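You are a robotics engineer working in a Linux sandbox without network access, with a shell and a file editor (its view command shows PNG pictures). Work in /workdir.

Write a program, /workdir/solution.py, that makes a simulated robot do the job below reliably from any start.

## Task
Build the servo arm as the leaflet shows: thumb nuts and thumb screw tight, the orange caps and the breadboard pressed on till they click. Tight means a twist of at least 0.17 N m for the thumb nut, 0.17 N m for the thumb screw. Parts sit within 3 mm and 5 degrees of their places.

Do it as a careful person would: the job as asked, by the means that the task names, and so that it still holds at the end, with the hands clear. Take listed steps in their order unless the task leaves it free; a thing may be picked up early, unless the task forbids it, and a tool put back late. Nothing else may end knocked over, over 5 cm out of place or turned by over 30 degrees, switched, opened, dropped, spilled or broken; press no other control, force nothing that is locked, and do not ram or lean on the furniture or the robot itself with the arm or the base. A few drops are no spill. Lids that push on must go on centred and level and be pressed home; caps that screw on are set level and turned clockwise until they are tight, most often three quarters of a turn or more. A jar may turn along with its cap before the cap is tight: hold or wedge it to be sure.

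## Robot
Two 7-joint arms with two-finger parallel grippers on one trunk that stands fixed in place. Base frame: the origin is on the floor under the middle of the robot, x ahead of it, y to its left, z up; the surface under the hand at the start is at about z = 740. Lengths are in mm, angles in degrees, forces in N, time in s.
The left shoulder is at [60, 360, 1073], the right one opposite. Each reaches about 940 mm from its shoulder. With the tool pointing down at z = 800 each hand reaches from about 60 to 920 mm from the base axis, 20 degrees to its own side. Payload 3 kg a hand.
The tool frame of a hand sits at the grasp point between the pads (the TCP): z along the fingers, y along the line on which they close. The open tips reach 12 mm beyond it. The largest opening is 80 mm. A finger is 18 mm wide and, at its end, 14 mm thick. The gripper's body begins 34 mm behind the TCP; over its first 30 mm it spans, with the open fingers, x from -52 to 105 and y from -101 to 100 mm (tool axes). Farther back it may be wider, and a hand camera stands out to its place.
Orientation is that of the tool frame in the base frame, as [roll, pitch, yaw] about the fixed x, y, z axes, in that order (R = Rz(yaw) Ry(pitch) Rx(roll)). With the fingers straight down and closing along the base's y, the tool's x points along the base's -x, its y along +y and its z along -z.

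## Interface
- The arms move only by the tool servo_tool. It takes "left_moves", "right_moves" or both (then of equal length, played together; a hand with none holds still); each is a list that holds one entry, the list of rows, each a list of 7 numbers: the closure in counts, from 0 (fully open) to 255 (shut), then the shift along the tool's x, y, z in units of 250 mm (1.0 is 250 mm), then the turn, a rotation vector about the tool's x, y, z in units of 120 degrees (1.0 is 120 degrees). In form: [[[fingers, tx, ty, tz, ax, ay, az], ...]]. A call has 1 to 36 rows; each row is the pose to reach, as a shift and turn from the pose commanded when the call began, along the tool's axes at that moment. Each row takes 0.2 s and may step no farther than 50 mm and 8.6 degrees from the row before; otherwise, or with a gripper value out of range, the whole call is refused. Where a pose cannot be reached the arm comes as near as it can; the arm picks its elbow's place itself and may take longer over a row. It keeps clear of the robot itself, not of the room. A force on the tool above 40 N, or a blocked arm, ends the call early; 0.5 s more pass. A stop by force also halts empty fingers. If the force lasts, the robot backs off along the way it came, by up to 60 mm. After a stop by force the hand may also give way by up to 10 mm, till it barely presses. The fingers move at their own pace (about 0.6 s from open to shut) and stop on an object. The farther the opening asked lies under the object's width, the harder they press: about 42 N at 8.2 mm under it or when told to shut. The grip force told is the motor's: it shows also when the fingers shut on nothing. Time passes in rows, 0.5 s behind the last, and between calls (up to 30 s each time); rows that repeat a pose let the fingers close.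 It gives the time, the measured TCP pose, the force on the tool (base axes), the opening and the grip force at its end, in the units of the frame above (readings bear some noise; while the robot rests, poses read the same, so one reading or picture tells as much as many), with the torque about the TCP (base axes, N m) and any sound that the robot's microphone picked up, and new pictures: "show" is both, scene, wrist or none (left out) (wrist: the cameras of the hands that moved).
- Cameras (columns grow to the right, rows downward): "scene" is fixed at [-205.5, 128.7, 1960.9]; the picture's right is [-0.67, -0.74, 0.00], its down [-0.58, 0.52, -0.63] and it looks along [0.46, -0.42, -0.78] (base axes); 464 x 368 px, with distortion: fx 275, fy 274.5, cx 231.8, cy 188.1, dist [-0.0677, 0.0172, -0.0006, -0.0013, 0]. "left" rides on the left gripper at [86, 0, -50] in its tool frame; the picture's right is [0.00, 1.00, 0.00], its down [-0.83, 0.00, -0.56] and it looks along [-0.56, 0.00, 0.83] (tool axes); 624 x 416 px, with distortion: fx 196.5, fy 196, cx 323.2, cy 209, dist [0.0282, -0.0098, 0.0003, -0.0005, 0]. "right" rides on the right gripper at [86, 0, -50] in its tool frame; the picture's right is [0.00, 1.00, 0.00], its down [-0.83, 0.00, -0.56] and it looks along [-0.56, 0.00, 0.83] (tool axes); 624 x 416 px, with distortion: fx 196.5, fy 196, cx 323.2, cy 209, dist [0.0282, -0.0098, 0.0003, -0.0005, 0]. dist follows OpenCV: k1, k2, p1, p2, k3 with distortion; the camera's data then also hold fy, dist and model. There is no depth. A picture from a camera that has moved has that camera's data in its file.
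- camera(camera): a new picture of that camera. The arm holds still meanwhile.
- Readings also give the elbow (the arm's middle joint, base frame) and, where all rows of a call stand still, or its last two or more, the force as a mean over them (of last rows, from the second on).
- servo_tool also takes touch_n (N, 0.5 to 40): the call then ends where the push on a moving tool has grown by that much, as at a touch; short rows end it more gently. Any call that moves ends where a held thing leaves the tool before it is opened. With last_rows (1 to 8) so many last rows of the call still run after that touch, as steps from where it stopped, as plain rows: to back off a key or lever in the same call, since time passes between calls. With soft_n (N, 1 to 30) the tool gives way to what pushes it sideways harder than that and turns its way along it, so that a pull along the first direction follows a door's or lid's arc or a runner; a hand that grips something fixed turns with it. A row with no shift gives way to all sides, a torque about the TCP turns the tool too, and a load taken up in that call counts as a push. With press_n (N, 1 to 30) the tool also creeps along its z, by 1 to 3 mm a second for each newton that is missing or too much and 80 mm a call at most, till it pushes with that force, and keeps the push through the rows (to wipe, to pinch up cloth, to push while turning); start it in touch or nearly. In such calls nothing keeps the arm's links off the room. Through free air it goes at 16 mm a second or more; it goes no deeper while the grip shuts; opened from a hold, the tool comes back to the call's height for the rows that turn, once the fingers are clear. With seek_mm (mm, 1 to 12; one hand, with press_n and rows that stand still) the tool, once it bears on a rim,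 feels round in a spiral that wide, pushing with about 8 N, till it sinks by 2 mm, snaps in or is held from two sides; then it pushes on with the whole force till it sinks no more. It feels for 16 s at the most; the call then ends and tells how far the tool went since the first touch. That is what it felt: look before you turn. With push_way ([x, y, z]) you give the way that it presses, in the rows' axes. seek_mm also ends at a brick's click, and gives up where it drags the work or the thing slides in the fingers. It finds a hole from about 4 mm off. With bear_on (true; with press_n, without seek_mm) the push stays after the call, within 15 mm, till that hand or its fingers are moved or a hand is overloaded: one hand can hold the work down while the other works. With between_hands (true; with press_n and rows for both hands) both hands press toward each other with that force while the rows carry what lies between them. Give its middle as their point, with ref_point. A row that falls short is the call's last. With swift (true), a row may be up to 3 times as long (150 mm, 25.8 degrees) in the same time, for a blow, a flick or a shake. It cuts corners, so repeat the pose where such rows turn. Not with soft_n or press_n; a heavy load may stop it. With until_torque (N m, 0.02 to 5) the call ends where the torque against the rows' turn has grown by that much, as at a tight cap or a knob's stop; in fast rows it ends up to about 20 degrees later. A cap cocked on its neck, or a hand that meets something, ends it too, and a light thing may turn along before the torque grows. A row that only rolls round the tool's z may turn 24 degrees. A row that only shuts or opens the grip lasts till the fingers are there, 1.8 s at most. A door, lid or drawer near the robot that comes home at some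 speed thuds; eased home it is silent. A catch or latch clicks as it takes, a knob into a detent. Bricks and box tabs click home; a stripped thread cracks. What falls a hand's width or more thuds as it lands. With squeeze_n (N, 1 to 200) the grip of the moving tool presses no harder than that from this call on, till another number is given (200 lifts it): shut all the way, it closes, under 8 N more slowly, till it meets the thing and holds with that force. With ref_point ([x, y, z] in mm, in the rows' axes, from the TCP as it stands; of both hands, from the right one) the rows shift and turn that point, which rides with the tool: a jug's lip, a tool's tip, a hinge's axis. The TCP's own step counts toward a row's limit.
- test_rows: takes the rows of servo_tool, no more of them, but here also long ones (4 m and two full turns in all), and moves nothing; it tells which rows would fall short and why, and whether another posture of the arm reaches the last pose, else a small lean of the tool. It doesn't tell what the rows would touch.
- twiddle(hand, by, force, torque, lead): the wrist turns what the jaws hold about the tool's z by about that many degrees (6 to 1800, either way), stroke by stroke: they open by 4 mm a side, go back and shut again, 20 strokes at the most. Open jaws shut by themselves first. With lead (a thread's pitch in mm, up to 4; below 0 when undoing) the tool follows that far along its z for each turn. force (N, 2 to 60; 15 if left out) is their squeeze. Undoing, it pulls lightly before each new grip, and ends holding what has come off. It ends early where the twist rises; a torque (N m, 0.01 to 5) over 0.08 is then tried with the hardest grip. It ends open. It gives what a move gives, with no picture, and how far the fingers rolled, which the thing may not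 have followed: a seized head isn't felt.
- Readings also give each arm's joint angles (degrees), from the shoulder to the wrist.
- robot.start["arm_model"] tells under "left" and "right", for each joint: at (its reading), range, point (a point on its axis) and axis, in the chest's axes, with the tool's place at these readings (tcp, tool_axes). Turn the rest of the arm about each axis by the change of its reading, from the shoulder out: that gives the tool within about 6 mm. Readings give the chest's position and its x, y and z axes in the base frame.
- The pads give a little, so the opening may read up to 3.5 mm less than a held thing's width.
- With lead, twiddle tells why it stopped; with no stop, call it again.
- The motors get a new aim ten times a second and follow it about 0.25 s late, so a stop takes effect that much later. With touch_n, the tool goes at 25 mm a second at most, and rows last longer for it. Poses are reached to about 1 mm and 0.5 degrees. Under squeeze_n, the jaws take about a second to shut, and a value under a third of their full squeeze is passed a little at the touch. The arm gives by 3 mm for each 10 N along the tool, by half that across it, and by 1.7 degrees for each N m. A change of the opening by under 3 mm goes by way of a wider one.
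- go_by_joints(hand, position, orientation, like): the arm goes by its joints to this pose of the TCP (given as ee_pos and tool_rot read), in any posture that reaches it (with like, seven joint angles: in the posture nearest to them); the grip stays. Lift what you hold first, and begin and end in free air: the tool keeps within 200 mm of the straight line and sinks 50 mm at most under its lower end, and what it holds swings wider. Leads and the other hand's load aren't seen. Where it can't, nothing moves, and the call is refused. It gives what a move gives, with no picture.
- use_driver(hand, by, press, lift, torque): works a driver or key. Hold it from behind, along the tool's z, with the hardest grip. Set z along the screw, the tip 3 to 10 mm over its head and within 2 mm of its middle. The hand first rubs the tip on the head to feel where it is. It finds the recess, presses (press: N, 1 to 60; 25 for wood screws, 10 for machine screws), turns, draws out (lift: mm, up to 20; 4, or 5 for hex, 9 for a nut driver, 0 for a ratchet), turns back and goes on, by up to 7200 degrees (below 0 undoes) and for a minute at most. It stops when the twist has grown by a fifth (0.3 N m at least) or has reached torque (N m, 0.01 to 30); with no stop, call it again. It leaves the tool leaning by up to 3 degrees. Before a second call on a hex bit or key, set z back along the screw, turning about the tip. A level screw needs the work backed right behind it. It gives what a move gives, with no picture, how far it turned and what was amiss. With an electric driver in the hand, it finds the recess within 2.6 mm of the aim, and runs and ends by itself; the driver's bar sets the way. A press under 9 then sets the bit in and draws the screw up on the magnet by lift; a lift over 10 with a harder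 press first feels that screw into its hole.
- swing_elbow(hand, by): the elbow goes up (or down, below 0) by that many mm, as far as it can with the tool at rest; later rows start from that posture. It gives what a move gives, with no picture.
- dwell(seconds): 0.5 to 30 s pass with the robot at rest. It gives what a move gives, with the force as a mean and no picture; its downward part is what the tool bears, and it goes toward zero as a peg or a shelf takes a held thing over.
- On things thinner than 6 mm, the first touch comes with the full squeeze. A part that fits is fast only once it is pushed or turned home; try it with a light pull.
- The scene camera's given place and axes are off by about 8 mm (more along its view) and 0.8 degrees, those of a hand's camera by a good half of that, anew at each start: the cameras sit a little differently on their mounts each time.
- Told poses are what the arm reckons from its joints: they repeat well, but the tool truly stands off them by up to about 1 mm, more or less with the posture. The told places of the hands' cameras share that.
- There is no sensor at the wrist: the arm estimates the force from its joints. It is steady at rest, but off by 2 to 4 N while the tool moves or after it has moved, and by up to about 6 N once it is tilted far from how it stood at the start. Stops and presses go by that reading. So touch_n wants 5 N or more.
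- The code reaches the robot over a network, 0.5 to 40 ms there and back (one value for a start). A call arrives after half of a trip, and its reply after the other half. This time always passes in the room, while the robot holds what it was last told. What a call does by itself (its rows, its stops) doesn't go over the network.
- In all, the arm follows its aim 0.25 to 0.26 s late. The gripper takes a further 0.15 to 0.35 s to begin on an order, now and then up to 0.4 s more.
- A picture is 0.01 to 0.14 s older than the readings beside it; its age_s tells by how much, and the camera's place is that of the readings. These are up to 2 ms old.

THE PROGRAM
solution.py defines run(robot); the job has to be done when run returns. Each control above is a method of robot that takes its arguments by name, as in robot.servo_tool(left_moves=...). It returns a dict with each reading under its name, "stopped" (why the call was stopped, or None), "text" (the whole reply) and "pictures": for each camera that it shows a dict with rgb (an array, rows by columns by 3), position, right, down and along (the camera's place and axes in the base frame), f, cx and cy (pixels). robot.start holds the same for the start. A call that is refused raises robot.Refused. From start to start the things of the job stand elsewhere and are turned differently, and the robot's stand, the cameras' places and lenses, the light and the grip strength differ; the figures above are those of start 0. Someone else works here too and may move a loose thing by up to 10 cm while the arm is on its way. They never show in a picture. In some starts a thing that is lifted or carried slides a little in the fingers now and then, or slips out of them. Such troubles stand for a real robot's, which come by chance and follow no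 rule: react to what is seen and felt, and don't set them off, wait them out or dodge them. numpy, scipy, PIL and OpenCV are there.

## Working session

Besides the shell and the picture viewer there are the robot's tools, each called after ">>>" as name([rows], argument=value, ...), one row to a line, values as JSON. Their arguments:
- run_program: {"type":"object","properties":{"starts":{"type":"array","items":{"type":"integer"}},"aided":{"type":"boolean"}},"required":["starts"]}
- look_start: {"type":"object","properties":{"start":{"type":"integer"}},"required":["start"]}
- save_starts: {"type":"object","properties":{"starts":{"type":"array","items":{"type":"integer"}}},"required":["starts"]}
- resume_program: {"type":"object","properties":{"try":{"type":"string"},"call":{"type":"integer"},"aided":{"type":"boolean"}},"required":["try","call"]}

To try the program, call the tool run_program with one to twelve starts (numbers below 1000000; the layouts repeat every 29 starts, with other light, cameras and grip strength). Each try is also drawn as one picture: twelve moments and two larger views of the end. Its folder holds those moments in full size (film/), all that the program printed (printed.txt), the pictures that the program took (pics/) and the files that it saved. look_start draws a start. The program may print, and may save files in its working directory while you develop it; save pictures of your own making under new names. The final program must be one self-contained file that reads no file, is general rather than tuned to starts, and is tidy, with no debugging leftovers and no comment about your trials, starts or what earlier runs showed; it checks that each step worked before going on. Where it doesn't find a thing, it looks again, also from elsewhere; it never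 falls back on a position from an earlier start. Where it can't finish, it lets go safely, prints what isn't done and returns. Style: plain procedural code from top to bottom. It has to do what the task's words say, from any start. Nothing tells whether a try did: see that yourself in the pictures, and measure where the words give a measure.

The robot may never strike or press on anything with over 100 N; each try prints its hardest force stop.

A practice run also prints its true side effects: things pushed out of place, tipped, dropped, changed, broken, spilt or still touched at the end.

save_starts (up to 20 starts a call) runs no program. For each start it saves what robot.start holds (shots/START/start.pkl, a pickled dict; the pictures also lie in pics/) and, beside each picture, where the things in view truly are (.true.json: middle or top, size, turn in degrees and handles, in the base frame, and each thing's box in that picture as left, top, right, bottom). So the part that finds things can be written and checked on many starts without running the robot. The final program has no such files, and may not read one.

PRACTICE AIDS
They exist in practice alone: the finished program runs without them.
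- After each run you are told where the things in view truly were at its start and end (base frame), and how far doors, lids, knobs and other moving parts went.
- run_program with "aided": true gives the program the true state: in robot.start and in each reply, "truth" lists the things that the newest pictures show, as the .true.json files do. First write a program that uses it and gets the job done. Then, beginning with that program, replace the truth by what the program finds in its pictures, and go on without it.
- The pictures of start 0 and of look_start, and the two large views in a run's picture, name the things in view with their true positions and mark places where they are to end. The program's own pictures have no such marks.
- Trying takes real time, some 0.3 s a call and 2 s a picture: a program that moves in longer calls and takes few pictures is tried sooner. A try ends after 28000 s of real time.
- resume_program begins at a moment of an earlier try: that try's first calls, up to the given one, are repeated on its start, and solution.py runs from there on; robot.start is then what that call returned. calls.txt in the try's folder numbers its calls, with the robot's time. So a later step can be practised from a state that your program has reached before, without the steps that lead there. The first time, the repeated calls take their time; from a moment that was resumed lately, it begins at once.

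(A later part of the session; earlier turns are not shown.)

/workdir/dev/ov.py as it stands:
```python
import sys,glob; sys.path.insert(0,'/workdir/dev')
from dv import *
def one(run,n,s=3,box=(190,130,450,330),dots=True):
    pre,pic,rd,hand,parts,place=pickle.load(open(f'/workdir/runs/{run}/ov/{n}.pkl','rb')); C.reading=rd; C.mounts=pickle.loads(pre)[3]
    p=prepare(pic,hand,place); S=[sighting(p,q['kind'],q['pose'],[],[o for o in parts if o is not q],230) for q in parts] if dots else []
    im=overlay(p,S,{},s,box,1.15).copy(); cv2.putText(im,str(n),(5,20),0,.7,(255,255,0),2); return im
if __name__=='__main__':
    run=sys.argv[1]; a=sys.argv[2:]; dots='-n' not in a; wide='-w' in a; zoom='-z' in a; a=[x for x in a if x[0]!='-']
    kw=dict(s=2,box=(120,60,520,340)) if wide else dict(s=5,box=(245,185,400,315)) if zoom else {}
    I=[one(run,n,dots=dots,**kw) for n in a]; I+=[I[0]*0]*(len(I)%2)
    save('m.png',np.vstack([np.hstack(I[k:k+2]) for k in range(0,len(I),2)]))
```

```bash
cd /workdir; grep -v '^  [0-9]* \(pick\|let_go\) ' runs/022_start0/log.txt | cut -c1-250 | tail -130
```

```text
  LOOK 384 dz0.23 mat750.4 SUB base 0.87 d[-0.2 0.3 -0.1]; boom:77; right:28; left :18; cover:77; claw :31; T-base[0.1 1.3 1.0]-0 2.1s
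=== cover call 384 t 543 real 281
  REL base [770.1 -19.7 750.0] -90.2 boom [57.2 -1.0 61.9 -0.1]; clamp [-19.8 -0.2 37.9 0.3]; mount [-20.6 -0.2 33.0 0.1]; counte [-124.6 0.7 29.1 -0.0]; counte [-124.7 -0.5 9.0 0.0]; pan se [-20.3 -0.4 11.9 0.0]; right  [145.0 -14.0 73.9 0.3]; left 
  385 move      r n8 [688.7 -242.0 868.4] y30 e[0.3 -0.8 0.4] 0.3 F[-0.5 1.3 -0.5] Tz-0.05 w80.1/0.1 t546 3.8s 
  386 move      r n3 [688.7 -242.0 817.9] y30 e[-0.3 0.1 -0.4] 0.3 F[-1.0 0.7 -0.6] Tz0.01 w80.1/0.1 t547 1.3s 
  LOOK 387 dz-0.31 mat750.1 base:83; SUB cap 0.91 d[-1.3 -0.3 0.0] 1.6s
  388 move      r n5 [687.4 -242.3 795.6] y30 e[0.3 0.2 -0.2] 0.5 F[-1.8 0.2 -0.3] Tz0.07 w22.7/0.0 t549 1.7s 
  389 move      r n5 [687.4 -242.3 770.6] y30 e[-0.2 0.1 0.1] 0.2 F[-1.6 -0.3 0.2] Tz-0.02 w22.7/0.0 t550 1.7s {'touch_n': 10}
  390 move      r n2 [687.4 -242.3 767.6] y30 e[-0.2 0.1 0.9] 0.3 F[-0.7 0.0 -0.2] Tz-0.06 w22.7/0.1 t551 1.1s 
  394 move      r n7 [687.2 -242.3 889.6] y30 e[0.3 0.0 0.2] 0.0 F[-0.7 0.4 -1.4] Tz-0.05 w12.8/41.6 t556 3.4s 
  395 move      r n5 [756.2 -130.8 889.6] y31 e[0.4 -0.2 -0.4] 0.5 F[-1.8 -0.3 -0.1] Tz0.00 w12.8/42.4 t558 2.9s 
  LOOK 396 dz-0.26 mat749.9 SUB base 0.79 d[-0.3 0.5 -0.2]; boom:72; clamp:93; mount:55; right:64; left :66; cover:70; horn:41; claw :61; HELD cap 0.62 d[0.3 -0.0 0.2] r[-0.0 -0.4 -0.0]; T-base[-0.4 1.2 0.4]0 2.6s
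  397 move      r n3 [756.9 -130.3 867.1] y31 e[0.0 -0.2 -0.5] 0.3 F[-0.7 -0.7 -0.7] Tz0.15 w12.8/41.4 t560 2.7s 
  LOOK 398 dz-0.11 mat749.7 SUB base 0.76 d[0.2 -0.2 -0.0]; boom:75; clamp:61; mount:72; right:81; left :75; cover:69; horn:43; claw :62; glide:84; HELD cap 0.62 d[0.1 0.0 0.1] r[0.0 -0.1 0.0]; T-base[-0.6 1.0 0.3]0 2.3s
  399 move      r n2 [756.9 -130.5 860.9] y31 e[0.4 0.1 0.4] 0.0 F[-0.8 -0.6 0.1] Tz0.04 w12.8/42.0 t562 2.7s 
  400 grab      r n1 [757.0 -130.5 861.0] y31 e[0.3 0.1 0.2] 0.1 F[-0.9 -0.4 -0.2] Tz0.04 w12.8/42.2 t563 1.5s 
  401 grab      r n1 [757.0 -130.5 861.0] y31 e[-0.5 0.7 -0.8] 0.0 F[-0.5 -0.3 -0.2] Tz0.07 w12.8/42.1 t564 1.3s 
  402 grab      r n1 [756.7 -130.3 860.7] y31 e[-0.1 -0.9 0.5] 0.0 F[-0.7 -0.7 -1.8] Tz-0.07 w12.8/42.0 t564 1.4s 
  403 grab      r n1 [756.8 -130.7 861.0] y31 e[0.5 0.4 0.4] 0.0 F[-0.4 0.2 -1.6] Tz-0.01 w12.8/41.9 t565 1.0s 
hover 403 [0.33 -0.11 11.00 -0.01 0.07 0.00] F [-0.4, 0.2, -1.6] T [0.09, -0.01, -0.01] w 12.8 41.9 t 565.2 real 319
  404 move      r n4 [757.3 -130.3 856.4] y31 e[-0.2 -0.1 -0.6] 0.0 F[-1.4 0.9 0.5] Tz0.02 w12.8/42.2 t567 3.6s 
probe 404 [0.18 -0.08 5.40 -0.01 0.07 0.00] F [-1.4, 0.9, 0.5] T [0.07, -0.27, 0.02] w 12.8 42.2 t 566.6 real 323
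  405 move      r n3 [757.1 -130.4 853.3] y31 e[0.2 0.1 0.1] 0.0 F[-0.9 0.3 0.3] Tz0.06 w12.8/41.6 t568 8.1s 
push 405 [0.43 -0.09 3.00 -0.01 0.07 0.00] F [-0.9, 0.3, 0.3] T [0.06, -0.18, 0.06] w 12.8 41.6 t 567.7 real 331
  406 move      r n3 [757.3 -130.3 850.9] y31 e[0.2 0.0 1.6] 0.1 F[-0.7 -0.1 2.4] Tz0.05 w12.8/42.2 t569 11.7s 
push 406 [0.62 -0.19 2.10 -0.01 -0.03 0.00] F [-0.7, -0.1, 2.4] T [0.13, -0.13, 0.05] w 12.8 42.2 t 568.8 real 343
  407 move      r n3 [757.5 -130.3 850.0] y31 e[-0.1 -0.1 2.2] 0.1 F[-1.3 -0.9 6.6] Tz-0.01 w12.8/41.6 t570 11.3s 
push 407 [0.48 -0.22 1.80 -0.01 -0.13 0.10] F [-1.3, -0.9, 6.6] T [0.28, -0.11, -0.01] w 12.8 41.6 t 569.9 real 354
    ! 408 servo_tool heard: snap
  408 move      r n3 [757.4 -130.4 849.7] y31 e[0.2 0.1 1.6] 0.1 F[-1.9 -0.3 8.7] Tz-0.06 w12.8/42.0 t571 7.1s 
push 408 [0.72 -0.23 0.91 -0.01 -0.23 0.10] F [-1.9, -0.3, 8.7] T [0.19, -0.04, -0.06] w 12.8 42.0 t 571.0 real 361
  409 move      r n3 [757.6 -130.3 848.8] y31 e[0.2 0.2 2.4] 0.2 F[-2.7 -2.7 12.7] Tz-0.01 w12.8/41.8 t572 6.3s 
push 409 [0.99 -0.16 0.81 -0.11 -0.43 0.00] F [-2.7, -2.7, 12.7] T [0.27, -0.15, -0.01] w 12.8 41.8 t 572.1 real 367
  410 move      r n3 [757.8 -130.1 848.7] y31 e[1.0 0.1 2.5] 0.1 F[-3.9 -0.7 16.2] Tz-0.01 w12.8/41.9 t573 9.7s 
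push 410 [1.90 -0.59 0.82 -0.11 -0.43 0.10] F [-3.9, -0.7, 16.2] T [0.09, -0.11, -0.01] w 12.8 41.9 t 573.2 real 377
  411 move      r n3 [758.8 -130.0 848.7] y31 e[-0.1 0.0 2.4] 0.2 F[-3.6 -0.8 20.6] Tz-0.01 w12.8/42.0 t574 7.6s 
push 411 [1.82 -0.54 0.72 -0.21 -0.63 0.10] F [-3.6, -0.8, 20.6] T [0.04, -0.12, -0.01] w 12.8 42.0 t 574.4 real 385
  412 move      r n3 [758.7 -130.0 848.6] y31 e[0.6 0.0 2.5] 0.0 F[-4.8 -2.1 23.5] Tz0.00 w12.8/42.5 t576 9.9s 
push 412 [2.33 -0.85 0.72 -0.21 -0.63 0.10] F [-4.8, -2.1, 23.5] T [0.11, -0.13, 0.0] w 12.8 42.5 t 575.5 real 395
  413 move      r n3 [759.3 -130.0 848.6] y31 e[-0.1 0.1 2.4] 0.2 F[-3.8 -1.8 28.1] Tz-0.01 w12.8/41.9 t577 9.4s 
push 413 [2.30 -0.71 0.62 -0.31 -0.83 -0.00] F [-3.8, -1.8, 28.1] T [0.07, -0.08, -0.01] w 12.8 41.9 t 576.6 real 404
time: 576.6
left_ee_pos: [557.9, 429.2, 940.4]
left_tool_rot: [-180.0, -0.1, -179.8]
left_ft_force: [-0.8, 0.7, 0.0]
left_torque: [0.14, -0.25, -0.03]
left_gripper_width: 27.3
left_finger_force: 0.1
left_joint angles: [-6.1, 3.6, -1.8, 135.5, 0.1, 41.0, -7.8]
left_elbow: [161.1, 372.8, 1382.8]
right_ee_pos: [759.2, -129.9, 851.0]
right_tool_rot: [-179.5, 0.1, -149.2]
right_ft_force: [-3.8, -1.8, 28.1]
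right_torque: [0.07, -0.08, -0.01]
right_gripper_width: 12.8
right_finger_force: 41.9
right_joint angles: [13.2, 48.7, 6.8, 78.3, -6.9, 53.2, -9.0]
right_elbow: [340.9, -284.0, 1219.9]
right joints allow a turn about the tool's z of: [150.0, -220.0]
chest position: [-0.6, 0.0, 1073.0]
chest axes: [[1.0, 0.0, 0.0008], [0.0, 1.0, -0.0001], [-0.0008, 0.0001, 1.0]]
['stopped', 'text', 'time', 'left_ee_pos', 'left_tool_rot', 'left_ft_force', 'left_torque', 'left_gripper_width', 'left_finger_force', 'left_joint angles', 'left_elbow', 'right_ee_pos', 'right_tool_rot', 'right_ft_force', 'right_torque', 'right_gripp
  415 move      r n8 [759.3 -129.9 871.8] y31 e[-2.4 -0.4 -18.6] 0.9 F[-0.4 -0.5 -2.1] Tz-0.07 w12.8/41.7 t579 17.7s 
pull 415 [0.09 0.12 2.80 -0.01 0.07 0.00] F [-0.4, -0.5, -2.1] T [0.28, -0.14, -0.07] w 12.8 41.7 t 579.4 real 428
  417 move      r n6 [756.7 -130.4 894.4] y31 e[0.3 -0.2 -0.4] 0.0 F[0.1 -0.2 -0.9] Tz-0.10 w21.8/0.1 t583 1.4s 
  LOOK 418 dz0.06 mat749.8 SUB base 0.78 d[0.3 0.1 0.2]; boom:75; clamp:79; mount:31; right:27; left :54; cover:70; claw :45; cap:75; T-base[-0.5 0.7 0.3]0 2.1s
  419 move      r n3 [757.1 -130.6 939.8] y31 e[-0.1 -0.3 0.2] 0.0 F[-0.7 0.4 -1.3] Tz-0.09 w21.8/0.0 t585 1.4s 
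  420 move      r n8 [560.0 -430.0 939.8] y0 e[1.9 0.3 -0.5] 0.1 F[-1.4 -0.4 0.0] Tz0.08 w21.8/0.0 t588 3.3s 
  421 move      l n11 [625.5 261.2 899.8] y-82 e[-0.6 -0.7 -0.1] 0.3 F[-0.8 -0.2 -1.2] Tz-0.09 w79.9/0.0 t591 3.5s 
  422 move      l n5 [625.5 261.2 816.8] y-82 e[0.0 1.1 -0.1] 0.2 F[-1.3 -0.1 -0.2] Tz0.10 w79.9/0.0 t592 2.9s 
  LOOK 423 dz-0.11 mat749.7 SUB breadboard 0.88 d[0.0 -0.5 -0.1] 1.9s
  424 move      l n5 [624.9 261.1 794.7] y-82 e[0.2 -0.1 -0.5] 0.3 F[-1.8 0.6 0.3] Tz0.16 w42.9/0.1 t595 1.3s 
  425 move      l n5 [624.9 261.1 769.7] y-82 e[-0.0 0.3 -0.1] 0.3 F[-0.4 -0.4 0.7] Tz0.14 w42.9/0.1 t596 1.9s {'touch_n': 10}
  426 move      l n2 [624.9 261.1 766.7] y-82 e[0.7 -0.3 0.6] 0.2 F[-1.9 -0.3 0.7] Tz0.10 w42.9/0.1 t597 1.3s 
  432 move      l n6 [624.8 261.5 875.6] y-82 e[0.0 0.9 -0.0] 0.0 F[-0.8 0.8 -2.1] Tz-0.15 w34.3/42.0 t604 3.4s 
  433 move      l n8 [768.5 105.1 875.6] y-90 e[-0.4 -0.2 0.4] 0.4 F[-1.3 0.4 -1.5] Tz-0.09 w34.1/42.6 t606 4.5s 
  434 move      l n2 [768.5 105.1 853.7] y-90 e[0.7 -0.1 0.8] 0.1 F[-0.9 -0.1 -1.4] Tz-0.01 w34.1/42.5 t607 2.0s 
  LOOK 435 dz0.07 mat749.8 SUB base 0.66 d[0.4 0.8 -0.1]; boom:76; count:62; count:58; HELD breadboard 0.79 d[-0.2 -0.1 -3.6] r[-0.3 0.9 -0.0]; T-base[-0.3 0.3 0.3]0; T-bread[0.0 0.6 0.7]0 tilt1 2.6s
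  436 move      l n3 [769.5 104.8 835.5] y-90 e[-0.4 0.3 0.9] 0.4 F[-1.1 -0.3 -0.8] Tz-0.01 w34.1/41.7 t609 2.5s 
  LOOK 437 dz0.22 mat750.0 SUB base 0.74 d[-0.2 0.1 0.1]; boom:87; clamp:79; count:78; count:48; HELD breadboard 0.77 d[0.1 -0.0 -0.0] r[-0.1 0.0 -0.0]; pan s:82; T-base[-0.1 0.4 0.5]0 2.3s
  438 move      l n2 [769.4 105.0 829.7] y-90 e[-0.6 -0.1 -0.9] 0.4 F[0.0 -0.2 -1.0] Tz0.03 w34.1/42.0 t611 2.2s 
  439 grab      l n1 [769.2 105.0 829.4] y-90 e[0.4 0.0 0.6] 0.4 F[-0.3 -0.1 -1.4] Tz0.00 w34.1/41.4 t612 1.5s 
hover 439 [0.16 0.29 11.31 -0.24 0.11 0.21] F [-0.3, -0.1, -1.4] T [0.11, -0.23, 0.0] w 34.1 41.4 t 611.5 real 482
  440 move      l n4 [769.6 105.0 825.0] y-90 e[0.3 0.1 -0.2] 0.0 F[0.2 -0.9 -0.9] Tz0.03 w34.1/41.9 t613 2.3s 
probe 440 [-0.01 0.55 6.11 -0.24 0.11 0.21] F [0.2, -0.9, -0.9] T [0.15, -0.16, 0.03] w 34.1 41.9 t 612.8 real 485
  441 move      l n3 [769.9 105.1 822.3] y-90 e[0.1 -0.3 0.0] 0.0 F[-1.2 -0.8 -0.5] Tz0.04 w34.1/41.7 t614 4.9s 
push 441 [0.26 0.63 3.60 -0.24 0.11 0.21] F [-1.2, -0.8, -0.5] T [0.24, -0.24, 0.04] w 34.1 41.7 t 614.0 real 490
  442 move      l n3 [770.0 104.8 819.8] y-90 e[0.0 0.0 0.6] 0.0 F[-1.6 0.0 0.4] Tz0.03 w34.1/42.0 t615 8.4s 
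push 442 [0.23 0.61 1.70 -0.24 0.11 0.21] F [-1.6, 0.0, 0.4] T [0.11, -0.36, 0.03] w 34.1 42.0 t 615.1 real 498
    ! 443 servo_tool heard: snap
  443 move      l n3 [770.0 104.8 817.9] y-90 e[-0.3 0.5 1.3] 0.1 F[-2.9 1.3 2.9] Tz-0.03 w34.1/42.1 t616 10.8s 
push 443 [-0.29 0.30 0.51 -0.34 0.01 0.21] F [-2.9, 1.3, 2.9] T [0.14, -0.21, -0.03] w 34.1 42.1 t 616.2 real 509
  444 move      l n3 [769.7 105.3 816.7] y-90 e[0.1 0.0 2.5] 0.0 F[-3.7 1.2 6.0] Tz-0.04 w34.1/41.4 t617 11.3s 
push 444 [-0.29 0.40 0.51 -0.34 0.01 0.21] F [-3.7, 1.2, 6.0] T [0.14, -0.17, -0.04] w 34.1 41.4 t 617.3 real 520
  445 move      l n3 [769.8 105.3 816.7] y-90 e[0.0 0.0 2.4] 0.0 F[-6.4 2.2 11.2] Tz-0.06 w34.1/41.7 t618 11.3s 
push 445 [-0.29 0.40 0.41 -0.34 0.01 0.21] F [-6.4, 2.2, 11.2] T [0.15, -0.12, -0.06] w 34.1 41.7 t 618.4 real 531
  446 move      l n3 [769.8 105.3 816.6] y-90 e[0.1 0.0 2.5] 0.0 F[-7.3 2.6 14.9] Tz-0.05 w34.1/42.1 t620 8.8s 
push 446 [-0.29 0.50 0.41 -0.34 0.01 0.21] F [-7.3, 2.6, 14.9] T [0.18, -0.03, -0.05] w 34.1 42.1 t 619.5 real 540
  447 move      l n3 [769.9 105.3 816.6] y-90 e[0.1 0.0 2.5] 0.0 F[-10.1 3.5 20.1] Tz-0.05 w34.1/42.4 t621 6.9s 
push 447 [-0.29 0.60 0.41 -0.34 0.01 0.21] F [-10.1, 3.5, 20.1] T [0.19, 0.0, -0.05] w 34.1 42.4 t 620.6 real 547
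  448 move      l n3 [770.0 105.3 816.6] y-90 e[0.1 0.0 2.5] 0.0 F[-11.7 4.1 23.6] Tz-0.05 w34.1/42.1 t622 10.6s 
push 448 [-0.29 0.70 0.41 -0.34 0.01 0.21] F [-11.7, 4.1, 23.6] T [0.16, 0.03, -0.05] w 34.1 42.1 t 621.7 real 558
  449 move      l n3 [770.1 105.3 816.6] y-90 e[0.1 -0.1 2.5] 0.0 F[-14.2 5.1 28.5] Tz-0.09 w34.1/42.0 t623 11.1s 
push 449 [-0.19 0.80 0.41 -0.34 0.01 0.21] F [-14.2, 5.1, 28.5] T [0.2, 0.07, -0.09] w 34.1 42.0 t 622.9 real 569
time: 622.9
left_ee_pos: [770.2, 105.2, 819.1]
left_tool_rot: [179.9, 0.8, 90.4]
left_ft_force: [-14.2, 5.1, 28.5]
left_torque: [0.2, 0.07, -0.09]
left_gripper_width: 34.1
left_finger_force: 42.0
left_joint angles: [11.0, 56.3, 12.5, 70.4, -11.9, 54.3, -64.6]
left_elbow: [358.0, 283.8, 1180.9]
right_ee_pos: [560.9, -429.5, 940.2]
right_tool_rot: [-180.0, 0.0, -179.9]
right_ft_force: [-1.7, 0.3, 0.2]
right_torque: [0.24, -0.26, 0.06]
right_gripper_width: 21.8
right_finger_force: 0.0
right_joint angles: [-4.4, 4.0, -3.5, 135.0, 0.3, 41.0, -8.2]
right_elbow: [164.1, -373.0, 1382.0]
left joints allow a turn about the tool's z of: [160.0, -200.0]
chest position: [-0.9, 0.1, 1073.1]
chest axes: [[1.0, 0.0, 0.001], [0.0, 1.0, 0.0], [-0.001, 0.0, 1.0]]
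['stopped', 'text', 'time', 'left_ee_pos', 'left_tool_rot', 'left_ft_force', 'left_torque', 'left_gripper_width', 'left_finger_force', 'left_joint angles', 'left_elbow', 'right_ee_pos', 'right_tool_rot', 'right_ft_force', 'right_torque', 'right_gripp
    ! 451 servo_tool heard: pop
  451 move      l n8 [770.2 105.0 839.9] y-90 e[-0.8 -0.5 -16.8] 0.2 F[-1.0 0.6 -1.8] Tz-0.11 w34.1/42.0 t626 18.8s 
pull 451 [0.57 0.03 4.41 -0.24 0.11 0.21] F [-1.0, 0.6, -1.8] T [0.09, -0.34, -0.11] w 34.1 42.0 t 625.7 real 598
  453 move      l n6 [769.4 104.4 863.1] y-90 e[0.3 1.3 -0.1] 0.0 F[0.5 0.5 -1.8] Tz-0.13 w42.9/0.0 t629 2.6s 
  LOOK 454 dz-0.21 mat749.8 SUB base 0.91 d[0.5 0.2 -0.1]; boom:82; clamp:67; count:81; count:63; bread:79; pan s:85; horn:48; T-base[0.1 -0.1 0.3]0 2.6s
```

```bash
cd /workdir; grep -v '^  [0-9]* \(pick\|let_go\) ' runs/022_start0/log.txt | cut -c1-230 | head -90 | grep -v 'move      . n[0-9]* .* t[0-9]* [0-9.]*s $' ; python dev/ov.py 022_start0 384 396 418 454
```

```text
  LOOK 297 dz0.02 mat749.8 base:77; boom:83; SUB claw servo 0.79 d[-0.2 0.2 -0.0]; glide:74; T-claw [-0.3 1.1 0.9]0 2.6s
  299 move      r n5 [636.7 -177.4 782.2] y90 e[-0.2 0.2 0.0] 0.5 F[-0.6 -0.4 0.6] Tz0.03 w19.6/0.1 t439 2.4s {'touch_n': 10}
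  LOOK 305 dz-0.10 mat749.7 SUB base 0.98 d[0.6 -0.1 -0.1]; boom:86; HELD claw servo 0.65 d[-0.1 0.2 -0.1] r[-0.0 0.1 -0.1]; T-base[-0.6 1.0 0.3]0; T-claw [-1.0 0.9 1.1]0 tilt1 3.1s
  LOOK 307 dz-0.09 mat749.6 SUB base 0.98 d[-0.0 0.0 -0.0]; boom:90; HELD claw servo 0.57 d[-0.1 -0.0 0.0] r[-0.2 0.2 -0.0]; T-base[-0.6 1.0 0.2]0; T-claw [-0.1 1.3 0.6]0 tilt1 2.9s
  309 insert    r n1 [762.9 -101.5 848.0] y90 e[0.1 -0.4 -0.7] 0.2 F[-0.6 -0.8 -0.9] Tz-0.01 w11.0/41.9 t450 1.4s 
  310 insert    r n1 [763.1 -101.6 847.6] y90 e[-0.2 0.8 0.3] 0.4 F[0.0 -0.2 -1.8] Tz-0.03 w11.0/41.6 t451 1.5s 
  311 insert    r n1 [763.1 -101.3 847.8] y90 e[0.6 -0.5 0.5] 0.2 F[-0.7 1.0 -1.1] Tz-0.02 w11.0/41.9 t452 1.4s 
  312 insert    r n1 [763.3 -101.6 847.9] y90 e[-0.3 0.2 0.2] 0.4 F[-0.7 -0.3 -0.1] Tz-0.05 w11.0/42.0 t452 1.4s 
  314 move      r n3 [763.2 -101.4 827.9] y90 e[0.5 -0.3 2.2] 0.1 F[-0.7 -1.5 3.3] Tz0.05 w11.0/41.3 t455 5.0s {'touch_n': 10}
  LOOK 317 dz0.00 mat749.6 SUB base 0.98 d[0.1 -0.3 0.1]; boom:88; horn:49; claw :24; T-base[-0.9 0.9 0.2]0 2.5s
=== claw servo call 317 t 459 real 72
  REL base [769.1 -20.1 749.2] -89.8 boom [57.5 -1.1 61.9 -0.0]; clamp [-19.8 -0.2 37.9 0.3]; mount [-20.6 -0.2 33.0 0.1]; counte [-124.6 0.7 29.1 -0.0]; counte [-124.7 -0.5 9.0 0.0]; pan se [-20.3 -0.4 11.9 0.0]; horn [-10.3 -0.8
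  LOOK 320 dz0.26 mat749.9 base:89; SUB right claw finger 0.71 d[0.4 1.2 0.1]; T-right[0.6 2.1 0.9]-0 2.4s
  322 move      r n5 [763.8 -263.4 771.9] y79 e[0.2 0.1 0.8] 0.2 F[-0.6 -0.3 -0.1] Tz0.06 w14.5/0.0 t467 2.4s {'touch_n': 10}
  LOOK 330 dz-0.11 mat749.8 SUB base 0.88 d[-0.0 -0.4 0.0]; boom:86; HELD right claw finger 0.67 d[0.2 0.2 0.1] r[0.4 -0.4 -0.0]; T-base[-0.2 1.1 0.3]-0; T-right[0.3 1.6 0.1]-0 tilt2 2.9s
  LOOK 332 dz-0.01 mat749.8 SUB base 0.77 d[-0.2 -0.3 0.1]; boom:84; HELD right claw finger 0.73 d[0.0 0.1 0.1] r[0.3 0.2 -0.0]; T-base[-0.5 1.3 0.3]0; T-right[-0.4 1.7 0.2]-0 tilt2 2.7s
  LOOK 336 dz0.01 mat749.8 SUB base 0.80 d[0.2 -0.0 0.1]; boom:84; HELD right claw finger 0.68 d[-0.0 0.1 0.0] r[0.3 0.1 -0.0]; T-base[-0.5 1.2 0.3]0; T-right[-0.6 1.6 0.4]-0 tilt2 2.6s
  338 insert    r n1 [752.7 -160.0 862.8] y79 e[0.2 0.2 -0.1] 0.3 F[-0.3 0.3 -0.7] Tz0.00 w7.5/41.5 t484 1.1s 
  339 insert    r n1 [752.6 -159.9 862.8] y79 e[-0.6 0.2 0.9] 0.1 F[0.5 0.9 -0.7] Tz-0.05 w7.5/41.8 t484 1.0s 
  340 insert    r n1 [752.3 -159.9 863.1] y79 e[-0.4 0.1 -0.8] 0.4 F[-0.6 0.5 0.2] Tz-0.02 w7.5/42.2 t485 1.1s 
  341 insert    r n1 [752.3 -159.9 862.7] y79 e[-0.0 -0.8 -0.4] 0.3 F[-0.2 1.1 0.8] Tz-0.01 w7.5/41.5 t486 1.2s 
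  343 move      r n4 [752.4 -160.3 840.8] y79 e[0.2 0.3 2.1] 0.1 F[-2.1 -0.7 4.4] Tz0.20 w7.5/41.8 t488 10.2s {'touch_n': 10}
  LOOK 346 dz0.18 mat750.0 SUB base 0.82 d[0.1 0.1 -0.0]; boom:72; right:27; claw :38; T-base[-0.4 1.1 0.5]0 2.2s
=== right claw finger call 346 t 492 real 159
  REL base [769.6 -19.9 749.5] -89.9 boom [57.4 -1.2 61.9 -0.1]; clamp [-19.8 -0.2 37.9 0.3]; mount [-20.6 -0.2 33.0 0.1]; counte [-124.6 0.7 29.1 -0.0]; counte [-124.7 -0.5 9.0 0.0]; pan se [-20.3 -0.4 11.9 0.0]; right  [145.3 -1
  LOOK 349 dz-0.15 mat749.8 base:69; SUB left claw finger 0.66 d[0.6 0.4 0.2]; T-left [-0.3 1.8 0.8]0 2.2s
  351 move      r n6 [831.4 -263.7 771.8] y101 e[0.2 0.3 0.2] 0.2 F[-0.4 -0.1 1.0] Tz-0.03 w14.3/0.1 t499 2.1s {'touch_n': 10}
  LOOK 358 dz0.06 mat749.9 SUB base 0.81 d[-0.4 -0.3 0.1]; boom:87; right:31; HELD left claw finger 0.74 d[0.1 -0.0 0.0] r[-0.1 -0.0 -0.3]; T-base[-0.4 1.0 0.4]0; T-left [-0.4 1.5 0.8]-0 2.9s
  LOOK 360 dz-0.02 mat749.9 SUB base 0.72 d[0.1 -0.1 0.0]; boom:83; right:43; HELD left claw finger 0.81 d[0.2 0.1 0.2] r[0.1 0.1 -0.3]; T-base[-0.5 0.9 0.4]0; T-left [-0.2 0.7 1.2]-0 2.6s
  363 move      r n4 [784.7 -160.1 840.8] y101 e[0.7 0.0 2.5] 0.3 F[-0.1 -0.8 4.1] Tz0.08 w7.3/42.1 t513 11.3s {'touch_n': 10}
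  LOOK 366 dz0.22 mat750.1 SUB base 0.82 d[-0.3 0.2 -0.1]; boom:69; right:48; left :56; claw :38; T-base[-0.3 1.2 0.6]0 2.4s
=== left claw finger call 366 t 518 real 225
  REL base [769.8 -19.8 749.6] -90.0 boom [57.3 -1.2 61.9 0.1]; clamp [-19.8 -0.2 37.9 0.3]; mount [-20.6 -0.2 33.0 0.1]; counte [-124.6 0.7 29.1 -0.0]; counte [-124.7 -0.5 9.0 0.0]; pan se [-20.3 -0.4 11.9 0.0]; right  [145.1 -13
  LOOK 369 dz-0.18 mat749.9 SUB cover 0.86 d[-0.6 0.5 -0.1]; T-cover[-0.5 0.3 0.9]0 1.7s
  371 move      r n6 [694.5 -302.7 774.4] y90 e[-0.1 -0.1 -0.5] 0.1 F[-0.7 -0.5 0.8] Tz0.12 w53.9/0.0 t526 2.3s {'touch_n': 10}
  LOOK 376 dz0.22 mat750.1 SUB base 0.90 d[-0.4 0.5 -0.1]; boom:76; right:37; left :36; HELD cover 0.82 d[-0.2 0.3 1.3] r[1.9 0.9 -0.4]; claw :43; T-base[-0.3 1.2 0.7]-0; T-cover[-0.6 -0.0 0.9]-0 tilt3 2.7s
  LOOK 378 dz0.07 mat750.2 SUB base 0.90 d[0.1 0.1 -0.0]; boom:74; right:32; left :30; HELD cover 0.89 d[0.0 -0.0 -0.0] r[0.6 -0.2 -0.1]; T-base[-0.2 1.1 0.7]-0; T-cover[-0.4 0.5 1.2]-0 tilt2 2.7s
  381 move      r n3 [768.7 -130.8 841.0] y91 e[0.1 -0.2 2.1] 0.0 F[-0.2 -1.2 2.8] Tz0.16 w45.1/41.5 t539 6.1s {'touch_n': 10}
  LOOK 384 dz0.23 mat750.4 SUB base 0.87 d[-0.2 0.3 -0.1]; boom:77; right:28; left :18; cover:77; claw :31; T-base[0.1 1.3 1.0]-0 2.1s
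=== cover call 384 t 543 real 281
  REL base [770.1 -19.7 750.0] -90.2 boom [57.2 -1.0 61.9 -0.1]; clamp [-19.8 -0.2 37.9 0.3]; mount [-20.6 -0.2 33.0 0.1]; counte [-124.6 0.7 29.1 -0.0]; counte [-124.7 -0.5 9.0 0.0]; pan se [-20.3 -0.4 11.9 0.0]; right  [145.0 -1
  LOOK 387 dz-0.31 mat750.1 base:83; SUB cap 0.91 d[-1.3 -0.3 0.0] 1.6s
```

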